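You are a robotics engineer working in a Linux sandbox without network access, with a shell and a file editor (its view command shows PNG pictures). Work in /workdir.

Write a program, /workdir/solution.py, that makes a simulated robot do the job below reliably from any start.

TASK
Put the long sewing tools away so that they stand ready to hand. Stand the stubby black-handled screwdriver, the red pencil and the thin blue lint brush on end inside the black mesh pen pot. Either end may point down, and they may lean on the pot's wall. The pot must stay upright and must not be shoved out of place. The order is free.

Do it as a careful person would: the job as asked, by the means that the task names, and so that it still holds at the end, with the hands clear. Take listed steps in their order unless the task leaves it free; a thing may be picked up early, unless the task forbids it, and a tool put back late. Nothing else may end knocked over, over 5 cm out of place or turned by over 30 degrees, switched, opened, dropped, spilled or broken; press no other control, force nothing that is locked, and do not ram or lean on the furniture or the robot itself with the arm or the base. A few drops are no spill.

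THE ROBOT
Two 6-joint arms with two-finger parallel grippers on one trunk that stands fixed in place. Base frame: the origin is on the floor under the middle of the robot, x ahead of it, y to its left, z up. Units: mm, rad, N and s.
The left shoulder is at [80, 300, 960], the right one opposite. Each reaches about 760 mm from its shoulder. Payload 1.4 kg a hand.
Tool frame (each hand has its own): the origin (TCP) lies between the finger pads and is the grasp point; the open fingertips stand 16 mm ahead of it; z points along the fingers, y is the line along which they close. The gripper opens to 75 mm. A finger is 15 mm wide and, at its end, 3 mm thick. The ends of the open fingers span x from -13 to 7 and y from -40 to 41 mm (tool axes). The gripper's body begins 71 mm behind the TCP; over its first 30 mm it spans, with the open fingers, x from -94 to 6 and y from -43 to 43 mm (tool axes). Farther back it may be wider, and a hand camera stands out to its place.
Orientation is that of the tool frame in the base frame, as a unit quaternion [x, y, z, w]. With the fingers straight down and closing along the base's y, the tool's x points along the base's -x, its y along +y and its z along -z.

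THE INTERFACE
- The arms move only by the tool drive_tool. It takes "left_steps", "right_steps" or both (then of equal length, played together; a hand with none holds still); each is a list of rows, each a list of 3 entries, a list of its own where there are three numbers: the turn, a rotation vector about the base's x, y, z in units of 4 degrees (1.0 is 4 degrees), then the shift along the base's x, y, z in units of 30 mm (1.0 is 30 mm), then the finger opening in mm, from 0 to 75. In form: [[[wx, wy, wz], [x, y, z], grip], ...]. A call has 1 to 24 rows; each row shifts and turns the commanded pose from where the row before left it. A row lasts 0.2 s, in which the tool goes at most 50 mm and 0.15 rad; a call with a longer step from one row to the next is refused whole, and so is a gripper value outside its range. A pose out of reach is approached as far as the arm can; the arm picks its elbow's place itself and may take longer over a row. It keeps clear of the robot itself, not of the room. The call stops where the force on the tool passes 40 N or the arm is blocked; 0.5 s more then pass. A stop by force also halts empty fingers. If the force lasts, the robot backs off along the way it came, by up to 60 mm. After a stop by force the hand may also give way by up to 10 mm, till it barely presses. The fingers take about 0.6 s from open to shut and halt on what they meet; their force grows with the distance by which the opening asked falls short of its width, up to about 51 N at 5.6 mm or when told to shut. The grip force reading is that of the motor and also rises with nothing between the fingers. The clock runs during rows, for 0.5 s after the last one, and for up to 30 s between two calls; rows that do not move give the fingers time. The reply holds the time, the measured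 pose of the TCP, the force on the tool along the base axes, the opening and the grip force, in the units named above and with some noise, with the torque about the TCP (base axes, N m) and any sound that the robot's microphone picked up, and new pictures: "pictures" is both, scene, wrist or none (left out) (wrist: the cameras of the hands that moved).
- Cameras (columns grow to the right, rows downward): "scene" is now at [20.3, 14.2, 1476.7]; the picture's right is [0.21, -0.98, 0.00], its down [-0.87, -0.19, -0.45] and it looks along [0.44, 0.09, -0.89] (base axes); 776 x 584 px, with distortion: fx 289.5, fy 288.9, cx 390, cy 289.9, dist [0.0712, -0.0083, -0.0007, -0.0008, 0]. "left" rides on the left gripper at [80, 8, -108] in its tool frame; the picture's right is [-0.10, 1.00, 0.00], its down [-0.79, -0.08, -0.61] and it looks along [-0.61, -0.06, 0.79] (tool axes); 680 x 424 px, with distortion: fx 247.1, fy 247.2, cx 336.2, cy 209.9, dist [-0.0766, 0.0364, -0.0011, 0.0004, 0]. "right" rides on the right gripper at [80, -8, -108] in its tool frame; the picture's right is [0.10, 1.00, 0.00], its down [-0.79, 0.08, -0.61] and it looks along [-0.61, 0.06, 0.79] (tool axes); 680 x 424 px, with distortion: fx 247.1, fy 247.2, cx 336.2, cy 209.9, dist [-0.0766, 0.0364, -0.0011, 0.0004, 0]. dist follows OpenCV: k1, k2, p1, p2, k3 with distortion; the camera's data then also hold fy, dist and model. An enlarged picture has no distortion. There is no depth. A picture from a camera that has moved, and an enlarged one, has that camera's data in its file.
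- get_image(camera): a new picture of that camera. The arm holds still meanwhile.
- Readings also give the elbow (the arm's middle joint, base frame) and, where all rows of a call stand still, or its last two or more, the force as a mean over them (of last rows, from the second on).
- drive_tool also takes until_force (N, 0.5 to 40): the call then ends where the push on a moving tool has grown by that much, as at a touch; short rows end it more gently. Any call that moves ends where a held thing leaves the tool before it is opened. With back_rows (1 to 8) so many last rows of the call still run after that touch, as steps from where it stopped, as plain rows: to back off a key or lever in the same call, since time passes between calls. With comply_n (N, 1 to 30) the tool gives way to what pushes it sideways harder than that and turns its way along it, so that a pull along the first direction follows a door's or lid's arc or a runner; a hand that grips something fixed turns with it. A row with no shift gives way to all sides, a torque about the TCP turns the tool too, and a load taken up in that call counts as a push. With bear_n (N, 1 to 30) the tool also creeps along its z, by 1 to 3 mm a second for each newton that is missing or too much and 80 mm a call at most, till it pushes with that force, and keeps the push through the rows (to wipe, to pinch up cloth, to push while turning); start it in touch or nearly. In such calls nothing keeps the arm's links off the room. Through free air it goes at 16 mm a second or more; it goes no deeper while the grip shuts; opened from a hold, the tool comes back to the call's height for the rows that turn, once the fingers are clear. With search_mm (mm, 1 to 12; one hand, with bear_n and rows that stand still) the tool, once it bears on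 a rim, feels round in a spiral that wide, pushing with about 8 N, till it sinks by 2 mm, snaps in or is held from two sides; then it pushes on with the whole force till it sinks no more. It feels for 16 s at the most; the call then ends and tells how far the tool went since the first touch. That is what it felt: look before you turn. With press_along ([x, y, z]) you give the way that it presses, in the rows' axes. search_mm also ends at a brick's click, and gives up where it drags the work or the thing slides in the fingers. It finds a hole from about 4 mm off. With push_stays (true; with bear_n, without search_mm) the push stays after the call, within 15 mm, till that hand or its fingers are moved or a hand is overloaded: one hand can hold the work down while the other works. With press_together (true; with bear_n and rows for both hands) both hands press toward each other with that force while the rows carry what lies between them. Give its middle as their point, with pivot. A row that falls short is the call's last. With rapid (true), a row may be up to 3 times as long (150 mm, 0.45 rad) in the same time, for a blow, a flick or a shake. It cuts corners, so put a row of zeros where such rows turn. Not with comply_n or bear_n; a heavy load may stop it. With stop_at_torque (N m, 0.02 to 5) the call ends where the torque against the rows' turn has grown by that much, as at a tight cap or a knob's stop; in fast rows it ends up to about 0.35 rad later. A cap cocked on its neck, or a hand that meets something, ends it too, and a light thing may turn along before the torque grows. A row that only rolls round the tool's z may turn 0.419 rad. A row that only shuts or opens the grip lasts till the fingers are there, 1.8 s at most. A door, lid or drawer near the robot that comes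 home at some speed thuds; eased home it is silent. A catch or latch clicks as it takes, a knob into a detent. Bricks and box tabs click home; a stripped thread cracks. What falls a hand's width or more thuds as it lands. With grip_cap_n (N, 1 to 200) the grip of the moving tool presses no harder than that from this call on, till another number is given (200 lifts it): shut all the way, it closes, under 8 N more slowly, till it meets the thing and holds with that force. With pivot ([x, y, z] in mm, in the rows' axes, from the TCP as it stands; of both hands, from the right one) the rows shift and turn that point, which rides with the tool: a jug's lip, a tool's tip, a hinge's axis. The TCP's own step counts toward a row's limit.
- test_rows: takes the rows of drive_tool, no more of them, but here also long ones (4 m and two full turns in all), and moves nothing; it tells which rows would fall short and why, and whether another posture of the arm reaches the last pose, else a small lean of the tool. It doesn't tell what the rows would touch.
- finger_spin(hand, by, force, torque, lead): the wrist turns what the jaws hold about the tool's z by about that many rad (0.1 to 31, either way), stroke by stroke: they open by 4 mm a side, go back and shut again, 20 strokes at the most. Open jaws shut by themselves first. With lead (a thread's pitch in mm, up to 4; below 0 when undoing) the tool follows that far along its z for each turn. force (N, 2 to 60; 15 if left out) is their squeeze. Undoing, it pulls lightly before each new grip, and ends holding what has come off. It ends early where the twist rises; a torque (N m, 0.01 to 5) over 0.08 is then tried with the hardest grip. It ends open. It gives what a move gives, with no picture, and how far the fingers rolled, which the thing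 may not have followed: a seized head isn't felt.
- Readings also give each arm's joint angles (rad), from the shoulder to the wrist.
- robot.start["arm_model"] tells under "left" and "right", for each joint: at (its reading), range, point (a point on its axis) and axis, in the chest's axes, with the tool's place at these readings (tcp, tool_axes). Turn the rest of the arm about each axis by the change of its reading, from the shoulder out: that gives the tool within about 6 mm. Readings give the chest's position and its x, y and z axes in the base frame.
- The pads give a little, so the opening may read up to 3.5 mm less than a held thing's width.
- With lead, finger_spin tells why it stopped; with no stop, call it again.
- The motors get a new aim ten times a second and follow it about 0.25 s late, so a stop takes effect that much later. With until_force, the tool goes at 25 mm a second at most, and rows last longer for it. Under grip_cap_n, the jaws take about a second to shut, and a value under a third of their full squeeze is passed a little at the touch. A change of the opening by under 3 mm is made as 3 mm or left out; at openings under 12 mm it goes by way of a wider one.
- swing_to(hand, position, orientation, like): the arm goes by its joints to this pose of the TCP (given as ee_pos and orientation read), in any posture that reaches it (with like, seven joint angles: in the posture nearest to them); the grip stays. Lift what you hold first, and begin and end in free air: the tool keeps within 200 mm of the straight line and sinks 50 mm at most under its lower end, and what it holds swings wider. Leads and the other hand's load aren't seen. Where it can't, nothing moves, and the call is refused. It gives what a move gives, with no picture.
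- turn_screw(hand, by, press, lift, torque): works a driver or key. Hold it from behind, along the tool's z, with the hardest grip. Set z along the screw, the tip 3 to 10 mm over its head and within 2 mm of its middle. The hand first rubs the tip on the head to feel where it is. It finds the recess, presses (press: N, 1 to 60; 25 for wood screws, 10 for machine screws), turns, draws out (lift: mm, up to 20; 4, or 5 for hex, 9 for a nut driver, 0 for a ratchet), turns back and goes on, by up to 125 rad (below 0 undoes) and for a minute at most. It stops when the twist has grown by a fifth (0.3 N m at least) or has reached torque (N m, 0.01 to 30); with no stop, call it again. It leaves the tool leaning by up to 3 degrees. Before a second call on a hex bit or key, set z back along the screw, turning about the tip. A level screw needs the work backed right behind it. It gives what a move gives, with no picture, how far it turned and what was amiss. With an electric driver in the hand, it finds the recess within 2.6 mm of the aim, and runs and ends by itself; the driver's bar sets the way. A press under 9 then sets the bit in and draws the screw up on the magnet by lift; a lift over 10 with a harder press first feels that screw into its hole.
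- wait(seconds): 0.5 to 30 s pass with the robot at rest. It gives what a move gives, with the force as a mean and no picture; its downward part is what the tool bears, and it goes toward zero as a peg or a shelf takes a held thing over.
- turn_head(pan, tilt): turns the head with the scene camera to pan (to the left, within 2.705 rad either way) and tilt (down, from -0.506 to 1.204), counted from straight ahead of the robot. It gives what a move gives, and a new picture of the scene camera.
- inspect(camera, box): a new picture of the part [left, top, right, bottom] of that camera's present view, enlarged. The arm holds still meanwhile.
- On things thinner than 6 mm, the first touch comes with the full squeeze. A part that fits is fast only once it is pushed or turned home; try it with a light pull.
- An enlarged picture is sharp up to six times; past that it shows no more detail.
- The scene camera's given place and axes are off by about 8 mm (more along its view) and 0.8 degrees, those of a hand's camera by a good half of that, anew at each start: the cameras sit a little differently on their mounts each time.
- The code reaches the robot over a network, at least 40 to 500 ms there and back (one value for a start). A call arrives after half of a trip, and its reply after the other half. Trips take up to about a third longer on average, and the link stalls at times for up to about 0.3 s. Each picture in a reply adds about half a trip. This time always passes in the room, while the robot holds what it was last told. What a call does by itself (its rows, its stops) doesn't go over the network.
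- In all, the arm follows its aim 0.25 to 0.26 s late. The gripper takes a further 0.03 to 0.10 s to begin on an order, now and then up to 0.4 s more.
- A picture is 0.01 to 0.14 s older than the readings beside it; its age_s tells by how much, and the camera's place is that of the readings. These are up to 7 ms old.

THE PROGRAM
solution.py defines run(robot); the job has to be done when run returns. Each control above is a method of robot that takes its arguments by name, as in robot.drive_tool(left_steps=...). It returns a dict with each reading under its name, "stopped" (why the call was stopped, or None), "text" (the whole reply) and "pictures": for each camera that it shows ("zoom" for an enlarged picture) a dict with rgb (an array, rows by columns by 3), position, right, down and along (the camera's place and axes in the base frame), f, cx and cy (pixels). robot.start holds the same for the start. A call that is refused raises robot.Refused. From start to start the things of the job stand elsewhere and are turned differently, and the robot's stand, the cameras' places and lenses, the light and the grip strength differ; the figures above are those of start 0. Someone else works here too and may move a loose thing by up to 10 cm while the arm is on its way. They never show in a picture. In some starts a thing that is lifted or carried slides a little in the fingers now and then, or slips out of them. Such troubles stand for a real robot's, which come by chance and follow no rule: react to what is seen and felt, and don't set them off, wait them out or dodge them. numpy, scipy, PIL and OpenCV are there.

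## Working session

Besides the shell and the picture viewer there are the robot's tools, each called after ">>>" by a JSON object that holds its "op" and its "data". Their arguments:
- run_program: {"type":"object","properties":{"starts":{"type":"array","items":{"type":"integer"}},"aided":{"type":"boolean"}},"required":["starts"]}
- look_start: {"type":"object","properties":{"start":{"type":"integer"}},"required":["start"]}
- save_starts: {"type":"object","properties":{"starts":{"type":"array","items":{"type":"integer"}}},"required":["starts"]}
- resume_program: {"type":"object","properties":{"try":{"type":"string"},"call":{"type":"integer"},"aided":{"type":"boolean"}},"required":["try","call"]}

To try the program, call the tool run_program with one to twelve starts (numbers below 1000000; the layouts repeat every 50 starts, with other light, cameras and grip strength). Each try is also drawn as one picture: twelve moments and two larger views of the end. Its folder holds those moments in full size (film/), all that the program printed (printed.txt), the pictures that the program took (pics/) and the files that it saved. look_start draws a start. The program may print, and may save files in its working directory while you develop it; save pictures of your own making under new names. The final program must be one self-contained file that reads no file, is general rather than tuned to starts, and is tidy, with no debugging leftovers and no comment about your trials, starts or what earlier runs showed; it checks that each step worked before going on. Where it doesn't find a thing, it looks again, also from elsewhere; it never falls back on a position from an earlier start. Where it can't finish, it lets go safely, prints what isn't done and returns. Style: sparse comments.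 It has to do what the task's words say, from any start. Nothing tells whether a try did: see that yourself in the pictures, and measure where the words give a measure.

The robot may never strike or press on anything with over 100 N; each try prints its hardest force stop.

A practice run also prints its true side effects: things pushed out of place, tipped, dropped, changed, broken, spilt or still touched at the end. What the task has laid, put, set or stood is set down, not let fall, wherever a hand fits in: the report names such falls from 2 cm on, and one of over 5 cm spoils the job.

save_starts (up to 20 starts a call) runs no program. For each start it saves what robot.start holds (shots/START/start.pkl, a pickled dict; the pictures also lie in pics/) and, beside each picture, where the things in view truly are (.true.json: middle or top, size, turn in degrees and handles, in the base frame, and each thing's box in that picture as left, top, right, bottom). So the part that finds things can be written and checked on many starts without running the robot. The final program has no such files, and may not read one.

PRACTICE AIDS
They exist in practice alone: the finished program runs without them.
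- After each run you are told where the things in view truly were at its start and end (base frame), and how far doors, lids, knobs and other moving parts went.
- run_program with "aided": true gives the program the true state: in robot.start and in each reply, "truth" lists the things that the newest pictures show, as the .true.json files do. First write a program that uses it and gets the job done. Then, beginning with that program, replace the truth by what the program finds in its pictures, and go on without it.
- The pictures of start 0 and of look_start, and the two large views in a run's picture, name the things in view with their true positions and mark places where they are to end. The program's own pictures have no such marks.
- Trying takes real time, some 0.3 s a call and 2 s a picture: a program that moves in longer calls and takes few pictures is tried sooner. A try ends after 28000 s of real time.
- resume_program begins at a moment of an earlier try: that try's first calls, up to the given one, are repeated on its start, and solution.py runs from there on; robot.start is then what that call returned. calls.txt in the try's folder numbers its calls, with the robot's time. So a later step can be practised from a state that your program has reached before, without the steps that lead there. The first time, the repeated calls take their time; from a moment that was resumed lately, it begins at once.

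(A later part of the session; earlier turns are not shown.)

```bash
cd /workdir && ls && wc -l src/*.py && grep -E "carried|line_up|lower|entry|side|SETB" runs/022_start28/trace.txt | cut -c1-220 | head -120
```

```text
dev
pics
runs
shots
solution.py
src
src_v1
src_v2
src_v3
src_v4
start0
  287 src/a_geo.py
  315 src/b_see.py
  321 src/c_plan.py
  174 src/d_arm.py
  349 src/e_job.py
 1446 total
[9] SETBACK the screwdriver may have been moved
[25] lower True at [ 449.7 -254.8  781.1] off [ 0.5 -0.4] to 755.00 tips 780.81 F 6.80
[40] lower True at [ 473.8 -276.9  780.7] off [-0.7 -0.3] to 755.00 tips 780.38 F 4.40
[60] lower True at [ 473.4 -279.8  781.1] off [1.2 0.2] to 755.00 tips 780.51 F 5.50
[75] lower True at [ 475.1 -276.7  781.4] off [ 0.6 -0.1] to 755.00 tips 781.09 F 3.00
[95] lower True at [ 476.1 -279.6  781.3] off [ 1.1 -0.2] to 755.00 tips 780.84 F 5.10
[109] lower True at [ 489.2 -257.1  781.6] off [-0.3 -0.5] to 755.00 tips 781.22 F 3.20
[129] lower True at [ 491.1 -259.9  780.7] off [ 0.7 -0.1] to 755.00 tips 780.55 F 7.80
[143] lower True at [ 464.7 -253.2  781.4] off [-0.3 -0.2] to 755.00 tips 781.34 F 5.50
[164] lower True at [ 446.2 -314.5  776.2] off [ 0.9 -0.5] to 755.00 tips 776.10 F 7.00
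[171] side v27 [-10.1   8.7  17.5] [-2.3  0.7] 0.73
[172] side v28 [-0.5  1.9  1. ] [-2.4  0.7] 0.78
[172] entry yaw 52 slant 57 + 0 lean 18 spot [0. 2. 4.] end [72.8 -0.  34.3] room 0.63
[176] carried v29 score 3.53 turn [-0.9  0.5  3.4] tip moved [ 3.5 -7.6 -9.2] ERR [ 5.4  5.7 -3.2]
[176] entry yaw 52 slant 61 + 0 lean 14 spot [ 2. 10.  4.] end [72.9  4.6 33.7] room 0.58
[179] carried v31 score 21.08 turn [-0.4  0.8  1.2] tip moved [-1.1 -0.9  0. ] ERR [ 5.9  4.9 -1.5]
[179] entry yaw 52 slant 62 + 0 lean 14 spot [ 2. 12.  4.] end [73.   6.3 32.6] room 0.57
[179] line_up bias [-9.1 11.1  9.8] w 5.50
[196] lower False at [394.9 -34.8 810.5] off [0.6 0.2] to 809.85 tips 877.79 F 2.90
[199] lower False at [394.  -34.9 798.5] off [-0.2  0.1] to 799.85 tips 865.77 F 1.60
[208] side v36 [-10.   10.3  18.1] [-2.2  0.9] 0.76
[209] side v37 [-0.3  2.3  0.9] [-2.2  1.1] 0.78
[210] side v38 [  1.3  -6.3 -22.7] [-3.2 -0.9] 0.68
[211] side v39 [-0.4 -2.5  1.5] [-3.2 -0.6] 0.72
[225] lower True at [ 568.1 -341.3  778.3] off [ 0.3 -0.2] to 755.00 tips 777.95 F 5.50
[239] lower True at [ 506.8 -365.2  778. ] off [ 0.8 -0.2] to 755.00 tips 777.70 F 3.60
[249] side v45 [-9.6 10.4 18.2] [-2.2  1. ] 0.76
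[250] side v46 [-0.2  0.8  0.4] [-2.3  0.9] 0.79
[251] side v47 [  1.3  -8.  -22.4] [-3.2 -0.8] 0.68
[252] side v48 [-0.4 -1.5  0.7] [-3.3 -0.8] 0.72
[264] lower True at [ 515.8 -311.9  784.5] off [1.2 0.2] to 755.00 tips 784.35 F 5.00
[270] side v52 [-10.1   8.6  17.5] [-2.2  0.7] 0.72
[271] side v53 [-0.4  1.8  0.9] [-2.4  0.9] 0.77
[271] entry yaw 52 slant 54 + 0 lean 7 spot [ -8. -20.   4.] end [86.  -0.  59.4] room 0.62
[275] carried v54 score -15.57 turn [-3.1  8.2  5.5] tip moved [ -9.3 -15.3   0.9] ERR [0.4 0.2 4.6]
[279] side v57 [-9.9  8.9 17.5] [-2.1  0.7] 0.72
[280] side v58 [-0.5  2.2  1.2] [-2.4  0.9] 0.77
[280] entry yaw 52 slant 54 + 0 lean 7 spot [ -8. -20.   4.] end [86.  -0.  59.4] room 0.62
[284] carried v59 score -15.59 turn [-3.1  8.2  5.6] tip moved [ -9.8 -15.3   1.4] ERR [0.1 0.7 6.1]
[288] side v62 [-10.1   9.1  17.7] [-2.1  0.8] 0.72
[289] side v63 [-0.5  2.   1.1] [-2.4  0.9] 0.77
[289] entry yaw 52 slant 54 + 0 lean 7 spot [ -8. -20.   4.] end [86.  -0.  59.4] room 0.62
[293] carried v64 score -15.50 turn [-3.2  8.4  5.8] tip moved [ -9.5 -15.1   1. ] ERR [ 1.1 -0.2  4.9]
[297] side v67 [-9.8  8.8 17.6] [-2.1  0.7] 0.72
[298] side v68 [-0.4  1.7  0.9] [-2.4  0.9] 0.77
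[298] entry yaw 52 slant 54 + 0 lean 7 spot [ -8. -20.   4.] end [86.  -0.  59.4] room 0.62
[302] carried v69 score -15.57 turn [-3.1  8.4  5.5] tip moved [ -9.9 -15.2   1.2] ERR [-0.   0.   5.8]
[306] side v72 [-9.9  8.8 17.6] [-2.2  0.8] 0.72
[307] side v73 [-0.3  1.8  0.9] [-2.4  0.9] 0.77
[307] entry yaw 52 slant 54 + 0 lean 7 spot [ -8. -20.   4.] end [86.  -0.  59.4] room 0.62
[311] carried v74 score -15.58 turn [-3.4  8.7  6.2] tip moved [-10.1 -14.6   1.3] ERR [0.8 0.2 5.5]
[312] SETBACK the lint brush does not go down into the pot
[322] lower True at [ 505.5 -316.   784.1] off [-0.5 -1. ] to 755.00 tips 784.05 F 5.20
[331] side v79 [-9.9 10.1 18. ] [-2.2  1. ] 0.76
[332] side v80 [-0.4  1.6  0.8] [-2.3  0.7] 0.78
[333] side v81 [  1.   -7.6 -22.1] [-3.2 -0.8] 0.68
[334] side v82 [-0.4 -1.6  0.7] [-3.2 -0.7] 0.72
[346] lower True at [ 505.7 -314.3  784.5] off [ 0.3 -0.9] to 755.00 tips 784.37 F 5.50
[352] side v86 [-10.4   9.1  17.8] [-2.2  0.8] 0.72
[353] side v87 [-0.4  1.4  0.7] [-2.4  0.9] 0.77
[353] entry yaw 52 slant 57 + 0 lean 7 spot [ -8. -20.   4.] end [87.7  0.  57.6] room 0.56
[357] carried v88 score -15.80 turn [-2.9  4.4  5.9] tip moved [ -7.  -12.2  -0.4] ERR [ 1.4 -0.1  5.6]
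[361] side v91 [-10.3   9.1  17.8] [-2.2  0.8] 0.72
[362] side v92 [-0.4  1.3  0.7] [-2.4  0.8] 0.77
[362] entry yaw 52 slant 57 + 0 lean 7 spot [ -8. -20.   4.] end [87.7  0.  57.6] room 0.56
[366] carried v93 score -15.88 turn [-3.   4.2  6.2] tip moved [ -8.3 -12.6   1. ] ERR [-0.3 -0.5  7.1]
[370] side v96 [-10.5   9.   17.7] [-2.2  0.8] 0.72
[371] side v97 [-0.4  1.6  0.9] [-2.4  0.9] 0.77
[371] entry yaw 52 slant 57 + 0 lean 7 spot [ -8. -20.   4.] end [87.7  0.  57.6] room 0.56
[375] carried v98 score -15.86 turn [-3.2  4.8  6.6] tip moved [ -7.6 -12.2   0.3] ERR [0.9 0.1 6.4]
[379] side v101 [-10.3   8.9  17.7] [-2.2  0.8] 0.72
[380] side v102 [-0.4  1.8  0.9] [-2.4  0.8] 0.77
[380] entry yaw 52 slant 57 + 0 lean 7 spot [ -8. -20.   4.] end [87.7  0.  57.6] room 0.56
[384] carried v103 score -15.87 turn [-3.   4.6  6.1] tip moved [ -7.  -12.3   0. ] ERR [ 0.9 -0.1  6.2]
[388] side v106 [-10.5   9.2  17.8] [-2.2  0.9] 0.72
[389] side v107 [-0.5  1.9  1. ] [-2.4  0.8] 0.77
[389] entry yaw 52 slant 57 + 0 lean 7 spot [ -8. -20.   4.] end [87.7  0.  57.6] room 0.56
[393] carried v108 score -15.89 turn [-3.   4.1  6.3] tip moved [ -8.1 -12.5   1. ] ERR [-0.9 -0.4  6.9]
[394] SETBACK the lint brush does not go down into the pot
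[404] lower True at [ 507.3 -316.9  784.4] off [ 1.3 -1.9] to 755.00 tips 784.31 F 4.30
[413] side v113 [-10.4   9.7  18. ] [-2.2  0.9] 0.76
[414] side v114 [-0.3  1.8  0.8] [-2.2  0.7] 0.78
[415] side v115 [  0.3  -7.7 -22.3] [-3.2 -0.8] 0.68
[416] side v116 [-0.1 -1.8  1. ] [-3.3 -0.6] 0.72
[429] lower True at [ 508.5 -318.3  782.1] off [ 1.1 -1. ] to 755.00 tips 781.78 F 7.10
[435] side v120 [-10.5   8.9  17.7] [-2.1  0.8] 0.72
[436] side v121 [-0.5  1.9  1. ] [-2.4  0.8] 0.76
[436] entry yaw 52 slant 70 + 0 lean 14 spot [-12. -20.   4.] end [98.9  0.  27. ] room 0.38
[440] carried v122 score -7.66 turn [-0.5 -0.1  5.3] tip moved [  0.2 -11.   -7.8] ERR [ 4.  -0.5 -0.5]
[444] side v125 [-10.4   9.   17.7] [-2.2  0.8] 0.72
[445] side v126 [-0.5  1.4  0.8] [-2.4  0.8] 0.77
[445] entry yaw 52 slant 70 + 0 lean 14 spot [-12. -20.   4.] end [98.9  0.  27. ] room 0.38
[449] carried v127 score -7.84 turn [-0.7  1.2  7. ] tip moved [ -0.4 -10.9  -9.4] ERR [ 5.8 -1.6 -3. ]
[453] side v130 [-10.4   8.8  17.7] [-2.1  0.8] 0.72
[454] side v131 [-0.5  2.1  1.1] [-2.4  0.8] 0.77
[454] entry yaw 52 slant 70 + 0 lean 14 spot [-12. -20.   4.] end [98.9  0.  27. ] room 0.38
[458] carried v132 score -6.86 turn [-0.6 -0.2  5.5] tip moved [ -0.2 -10.2  -7.5] ERR [ 3.7 -1.3 -0.8]
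[462] side v135 [-10.4   9.   17.7] [-2.1  0.8] 0.72
[463] side v136 [-0.5  2.   1.1] [-2.4  0.8] 0.76
[463] entry yaw 52 slant 70 + 0 lean 14 spot [-12. -20.   4.] end [98.9  0.  27. ] room 0.38
[467] carried v137 score -7.34 turn [-0.6  0.1  5.7] tip moved [ -0.3 -10.9  -8.2] ERR [ 3.9 -1.  -0.9]
[471] side v140 [-10.5   8.9  17.7] [-2.1  0.8] 0.72
[472] side v141 [-0.5  2.1  1.1] [-2.4  0.8] 0.76
[472] entry yaw 52 slant 70 + 0 lean 14 spot [-12. -20.   4.] end [98.9  0.  27. ] room 0.38
[476] carried v142 score -7.31 turn [-0.7  0.9  6.7] tip moved [ -0.1 -11.   -9.6] ERR [ 4.8 -1.1 -3.1]
[477] SETBACK the lint brush does not go down into the pot
[491] lower True at [ 506.5 -316.8  782.1] off [ 0.5 -1.8] to 755.00 tips 781.92 F 6.20
[500] side v147 [-10.5   9.6  18.1] [-2.2  0.9] 0.76
[501] side v148 [-0.4  2.   0.9] [-2.2  0.8] 0.78
[502] side v149 [  0.2  -7.6 -23.2] [-3.3 -0.8] 0.68
[503] side v150 [-0.3 -1.5  0.9] [-3.2 -0.8] 0.72
[515] lower True at [ 506.5 -317.9  784.1] off [ 0.3 -0.1] to 755.00 tips 784.03 F 6.00
[521] side v154 [-11.    9.1  18. ] [-2.2  0.7] 0.73
[522] side v155 [-0.   1.9  0.9] [-2.3  0.9] 0.77
[522] entry yaw 52 slant 54 + 0 lean 7 spot [ -8. -20.   4.] end [87. -0. 61.] room 0.63
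[526] carried v156 score -15.64 turn [-3.6  8.6  6.4] tip moved [ -9.3 -14.1   1.9] ERR [0.7 0.  5.4]
[530] side v159 [-10.5   8.8  17.8] [-2.2  0.8] 0.72
[531] side v160 [-0.5  1.9  1. ] [-2.4  0.8] 0.77
[531] entry yaw 52 slant 54 + 0 lean 7 spot [ -8. -20.   4.] end [87. -0. 61.] room 0.63
[535] carried v161 score -15.65 turn [-3.9  8.9  7. ] tip moved [ -9.9 -14.2   1.6] ERR [1.2 0.6 4.7]
```

```bash
cd /workdir && cat src/e_job.py
```

```text
# ---------------------------------------------------------------- the job

class Job:
    def __init__(self, robot):
        self.robot = robot
        self.arms = {side: Arm(robot, side) for side in SIDES}
        self.head = self.scene = None
        self.gazes = itertools.cycle([(0.0, 0.95), (0.0, 0.85), (0.3, 0.9), (-0.3, 0.9)])
        self.offset = np.zeros(3)  # from the head's positions to the arms'
        self.offsets = []          # as measured at each tool
        self.sighting = None       # by a hand, of a tool that may have been moved
        self.inserted = {}         # tool: which end went down
        self.failed = []           # grasps that did not work

    # ------------------------------------------------------------ looking

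    def turn_head(self):
        pan, tilt = next(self.gazes)
        self.head = View(self.robot.turn_head(pan=pan, tilt=tilt)["pictures"]["scene"], 850)

    def zoom(self, points):
        view = zoom(self.robot, "scene", self.head, points - self.offset)
        view.camera = view.camera.shifted(self.offset)
        return view

    def side_view(self, arm, radius, height):
        """The room about the pot from a free hand's camera, set to agree with the head; None if it isn't seen."""
        for _ in arm.lookouts:
            self.park(arm)
            seen = self.scene.foot
            for doubt in (72, 8):
                view = arm.zoom(column(seen, radius + doubt, -doubt / 2, height + doubt / 2))
                seen, tilt, score = find_tilted_pot(view, seen, doubt)
            if score > 0.17:
                view.camera = view.camera.turned(turn(-tilt), seen + POT_TOP).shifted(self.scene.foot - seen)
                return view
            arm.lookouts.reverse()
        return None

    def locate_pot(self, view, reach):
        """Finds the pot again within reach of its last place; returns how far it has moved."""
        foot, score = find_pot(view, table_spots(self.scene.foot, reach, reach, 4, TABLE))
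        if score < 0.22:
            raise Setback("the pot is not to be seen")
        moved, self.scene.foot = norm(foot - self.scene.foot), foot
        return moved

    def find_contents(self, views):
        """Notes how the tools that were put into the pot stand in it."""
        scene, views = self.scene, copy.deepcopy([view for view in views if view])
        for view in views:
            hide_rim_and_floor(view, scene.foot)
        for tool, way in self.inserted.items():
            rod, _ = find_standing(views, tool, way, scene.foot)
            if rod:
                scene.standing[tool] = rod.shifted(-scene.foot)

    def survey(self, far=760, wide=450):
        """Looks over the table for the pot, the tools and the free room; returns the region searched."""
        self.settle()
        views = [self.zoom(grid([290, far], [-60 * sign, wide * sign], [TABLE, POT_RIM])) for sign in (1, -1)]
        region = [(far + 290) / 2, 0], (far - 290) / 2, wide
        foot, score = max((find_pot(view, table_spots(*region, 5, TABLE)) for view in views), key=lambda f: f[1])
        if score < 0.22:
            self.turn_head()
            raise Setback("the pot is not to be seen")
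        scene = self.scene = Scene(views, foot, self.scene.standing if self.scene else {})
        if self.inserted:
            above = self.zoom(column(foot, 60, 0, 180))
            self.locate_pot(above, 12)
            self.find_contents([above] + [self.side_view(arm, 50, 160) for arm in self.arms.values()])
        for view in views:
            self.find_tools(view, region)
        if self.sighting:
            (tool, expected, seen), self.sighting = self.sighting, None
            if tool in scene.lying and norm(scene.lying[tool].c - expected.c) < 5:
                self.trust(tool, seen)
        return region

    def trust(self, tool, seen):
        """Shifts all that the head sees so that it agrees with a hand's sighting of a tool."""
        by = (seen.at(tool.rest) - self.scene.lying[tool].at(tool.rest)) * (X + Y)
        self.offset = self.offset + by
        self.offsets.append(self.offset)
        self.scene.shift(by)
        self.scene.lying[tool] = tool.resting(seen)

    def settle(self):
        """Returns from the last sighting's offset to the usual one."""
        if self.offsets:
            usual = np.median(self.offsets, 0)
            self.scene.shift(usual - self.offset)
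            self.offset = usual

    def find_tools(self, view, region, tools=TOOLS[::-1], demand=1.0):
        """Notes the tools that lie on the table in this view; what one tool explains is hidden from the next."""
        scene = self.scene
        view.hide(column(scene.foot, POT_OUTER, 0, POT_RIM - TABLE))
        for tool, rod in scene.standing.items():
            view.hide_tool(tool, rod.shifted(scene.foot))
        for tool in tools:
            rod, score = find_lying(view, tool, table_spots(*region, 3, TABLE + tool.axis_height), (0, 2 * np.pi))
            if score > 0.28 * tool.half * demand ** 2 and is_plain(view, tool, rod, 0.33 * demand, 0.5 * demand):
                view.hide_tool(tool, rod)
                if score > scene.scores.get(tool, 0):
                    scene.lying[tool], scene.scores[tool] = rod, score
                    scene.standing.pop(tool, None)

    def search(self, tool):
        """Looks for a missing tool over more of the table, from each hand's side, and last for a faint likeness."""
        self.turn_head()
        region = self.survey(860, 560)
        views = self.scene.views
        for arm in self.arms.values():
            if tool in self.scene.lying or tool in self.scene.standing:
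                return
            view = self.side_view(arm, 260, 100)
            if view:
                self.find_tools(view, region, [tool])
                views = views + [view]
        if tool not in self.scene.lying and tool not in self.inserted:
            for view in views:
                self.find_tools(view, region, [tool], 0.6)

    # ------------------------------------------------------------ on the table

    def park(self, arm):
        if norm(arm.command.p - arm.lookouts[0].p) > 5:
            arm.travel(arm.lookouts[0], self.scene)

    def other(self, arm):
        return next(other for other in self.arms.values() if other is not arm)

    def spot_from_above(self, arm, grasp):
        """Hovers over a lying tool and corrects the scene by what the hand's camera shows."""
        tool, rod = grasp.tool, self.scene.lying[grasp.tool]
        arm.grip = VIEWING
        arm.travel(grasp.hover(rod, self.scene), self.scene)
        view = arm.look(200, calibrate=True)
        spots = table_spots(rod.c, 46, 46, 2, arm.table + tool.axis_height)
        seen, _ = find_lying(view, tool, spots, bearing(rod.d) + np.array([-20, 21]) * DEG)
        if not is_plain(view, tool, seen, 0.25, 0.35):
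            raise Setback(f"the {tool.name} is not where it was")
        if norm((seen.at(tool.rest) - rod.at(tool.rest))[:2]) > np.clip(grasp.gap(rod, self.scene) - 8, 14, 24):
            self.sighting = tool, rod, seen
            raise Setback(f"the {tool.name} may have been moved")
        self.trust(tool, seen)

    def straddle(self, arm, grasp, leeway):
        """Sets the open fingers on the table on both sides of the tool; returns its pose as seen from there."""
        tool, rod = grasp.tool, self.scene.lying[grasp.tool]
        arm.grip, skid = grasp.opening, np.zeros(3)
        for attempt in range(4):
            if attempt:
                arm.lift(36)
            goal = grasp.pose(rod).shifted(-skid)
            if joint_room(arm.side, goal) < -0.025:
                raise Setback(f"the {tool.name} is out of this hand's reach")
            if not arm.touch_down(grasp.tip, goal):
                raise Setback("the fingers did not find the table")
            view, here = arm.look(150), arm.pose.place(grasp.tip)
            seen, _ = fit_lying(view, tool, tool.resting(rod, arm.fingertip_level()))
            if not is_plain(view, tool, seen, 0.14, 0.3):
                raise Setback(f"the {tool.name} is not between the fingers")
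            along, across = (np.array([seen.d, np.cross(Z, seen.d)]) @ ((seen.at(grasp.station) - here) * (X + Y)))
            is_between = abs(across) < (8 if abs(grasp.lean) < 10 * DEG else 6)
            if is_between and abs(along) < leeway * (1 + attempt / 3):
                return seen
            rod = seen if is_between else seen.shifted(((rod.c - seen.c) @ seen.d) * seen.d)
            skid = 0.5 * (here - goal.place(grasp.tip)) * (X + Y)
        raise Setback(f"the fingers do not get around the {tool.name}")

    def pick(self, arm, grasp, leeway):
        """Takes the tool under the hand, within leeway of the grasp's station, and lifts it a little."""
        tool = grasp.tool
        rod = self.straddle(arm, grasp, leeway)
        arm.set_grip(0.0)
        held = rod.within(arm.pose)
        arm.grasp, arm.tool, arm.held = grasp, tool, Rod(held.c * (X + Z), unit(held.d * (X + Z)))
        self.inserted.pop(tool, None)
        arm.lift(60, 9.0)

    def lay(self, arm, lie):
        """Sets the held tool down on the table."""
        grasp = arm.grasp.level()
        goal = grasp.pose(lie)
        arm.travel(goal.shifted(HOVER * Z), self.scene)
        arm.touch_down(grasp.tip, goal)
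        arm.let_go(grasp.opening)

    def rake(self, arm, stroke, lie):
        """Draws the tool under the hand over the table."""
        rod = self.scene.lying[stroke.tool]
        pull, arm.grip = lie.c - rod.c, stroke.opening
        if not arm.touch_down(stroke.tip, stroke.pose(rod)):
            raise Setback("the fingers did not find the table")
        arm.shift(pull + 35 * unit(pull) - 0.08 * norm(pull) * Z, 6.0)
        arm.line(arm.pose.shifted(-5 * unit(pull)))
        arm.lift(70)

    # ------------------------------------------------------------ at the pot

    def wait_by_pot(self, arm):
        """Carries the tool to just short of the pot; returns the hand's heading and the pot from two sides."""
        scene = self.scene
        for _ in range(4):
            yaw = plan_heading(arm.side, arm.tool, arm.held, scene, -0.03)
            if yaw is None:
                raise Setback("the pot is out of this hand's reach")
            arm.travel(approach(arm.side, yaw, lower_end(arm.tool, arm.held)[1], scene.foot, scene.edge()), scene)
            above = self.zoom(np.vstack([column(scene.foot, 150, 0, 100), scene.foot + 230 * Z]))
            moved = self.locate_pot(above, 112)
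            beside = self.side_view(self.other(arm), 55, 220) if moved < 20 else None
            if beside:
                if moved > 4:
                    self.find_contents([above, beside])
                return yaw, [above, beside]
        raise Setback("the pot is not seen from two sides")

    def line_up(self, arm, blocked):
        """Brings the tool over the pot; returns its way in and the pot's foot in the arm's readings, or None."""
        tool, scene = arm.tool, self.scene
        yaw, earlier = self.wait_by_pot(arm)
        foot, height = scene.foot, OVER_POT + 32
        entry = plan_entry(arm.side, tool, arm.held, yaw, scene, foot, blocked)
        arm.line(entry.pose(foot, height + 12), 15.0)
        for _ in range(4):
            arm.reach(entry.pose(foot, height), entry.end, 3.0, 3)
            views = [zoom_again(self.robot, view) for view in earlier]
            if self.locate_pot(views[0], 112) > 4:
                break
            for view, before in zip(views, earlier):
                view.show_change(before)
            seen, score = fit_carried(views, tool, arm.held, arm.pose.shifted(scene.foot - foot))
            if score < 3:
                break
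            arm.held = arm.held.pivoted(FINGER_END * Z, seen.d @ arm.pose.R)
            foot = scene.foot + arm.pose.place(arm.held.c) - seen.c
            entry, height = plan_entry(arm.side, tool, arm.held, yaw, scene, foot, blocked), OVER_POT
            if norm(entry.pose(foot, height).p - arm.pose.p) < 9:
                return entry, foot
        else:
            return entry, foot
        arm.lift(30)
        return None, None

    def insert(self, arm):
        """Stands the held tool in the pot."""
        tool, blocked = arm.tool, []

        def descend(height, step):
            floor = foot[2] + entry.spot[2]
            return arm.lower(entry.end, lambda z: entry.pose(foot, z - floor), floor + height, step)

        self.settle()
        for _ in range(5):
            entry, foot = self.line_up(arm, blocked)
            if entry is None:
                continue
            arm.reach(entry.pose(foot, OVER_POT), entry.end, 2.0, 4)
            if not descend(16, 7.0):
                descend(6 if tool.fat else 2, 4.0)
            if arm.pose.place(entry.end)[2] - entry.aim(foot, 0)[2] < 16:
                self.inserted[tool] = lower_end(tool, arm.held)[0]
                arm.let_go(44 if arm.fingertip_level() > POT_RIM + 15 else arm.opening + (9 if tool.fat else 14))
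                return
            blocked.append(entry.aim(0, 70))
            arm.line(entry.pose(foot, OVER_POT + 30))
        raise Setback(f"the {tool.name} does not go down into the pot")

    # ------------------------------------------------------------ the whole

    def reaching_sides(self, tool):
        """The arms that get the tool into the pot with ease, or else at all."""
        held = pot_grasps(tool, SIDES, tool.pitches)[0].held()
        choices = ([side for side in SIDES if plan_heading(side, tool, held, self.scene, least) is not None]
                   for least in (0.1, 0.05, 0.0))
        return next((sides for sides in choices if sides), [])

    def advance(self, tool):
        """Puts the tool into the pot, or first to where it is easier to take."""
        for _ in range(3):
            task = tool, self.scene, self.reaching_sides(tool), self.failed
            grasp, lie = plan_pot_grasp(*task), None
            if grasp is None:
                grasp, lie = plan_shift(*task)
            if grasp is None:
                raise Setback(f"no hand reaches the {tool.name} and the pot")
            arm = self.arms[grasp.side]
            self.park(self.other(arm))
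            self.failed.append(grasp)
            self.spot_from_above(arm, grasp)
            if grasp.room(self.scene.lying[tool]) > 0.015 and grasp.gap(self.scene.lying[tool], self.scene) > 3:
                break
        if lie is None:
            self.pick(arm, grasp, 3.5 if tool.fat else 7)
            self.insert(arm)
        elif isinstance(grasp, Stroke):
            self.rake(arm, grasp, plan_pull(grasp, self.scene) or lie)
        else:
            self.pick(arm, grasp, 7 if tool.fat else 15)
            self.lay(arm, plan_lie(grasp, free_lies(tool, self.scene, task[2]), self.scene) or lie)
        self.failed.clear()

    def clear_hands(self):
        """Sets down whatever is still held and parks both arms."""
        for arm in self.arms.values():
            if arm.tool:
                balls = placed(arm.balls(), arm.pose)
                if self.scene.pot_gap(balls) < 10:
                    arm.lift(max(POT_RIM + 40 - balls[:, 2].min(), 0))
                lies = free_lies(arm.tool, self.scene, self.reaching_sides(arm.tool) or SIDES)
                self.lay(arm, plan_lie(arm.grasp, lies, self.scene) or self.scene.lying[arm.tool])
            elif self.scene and (arm.fingertip_level() < TABLE + 36
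                                 or self.scene.pot_gap(placed(arm.balls(), arm.pose)) < 10):
                arm.let_go(max(arm.opening, 20))
            self.park(arm)

    def work(self):
        """Returns the tools that are not seen to stand in the pot."""
        tries = Counter()
        for _ in range(45):
            try:
                self.clear_hands()
                if self.head is None:
                    self.turn_head()
                self.survey()
                tool = next((tool for tool in TOOLS if tool not in self.scene.standing and tries[tool] < 12), None)
                if tool is None:
                    break
                tries[tool] += 1
                if tool not in self.scene.lying:
                    self.search(tool)
                    tries[tool] += 4 * (tool not in self.scene.lying)
                if tool in self.scene.lying:
                    self.advance(tool)
            except (Setback, self.robot.Refused) as setback:
                print(f"Trying again: {setback}")
        return [tool for tool in TOOLS if not self.scene or tool not in self.scene.standing]


def run(robot):
    left_over = Job(robot).work()
    for tool in left_over:
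        print(f"Not done: the {tool.name} is not seen to stand in the pot.")
    if not left_over:
        print("All three tools stand in the pot.")
```

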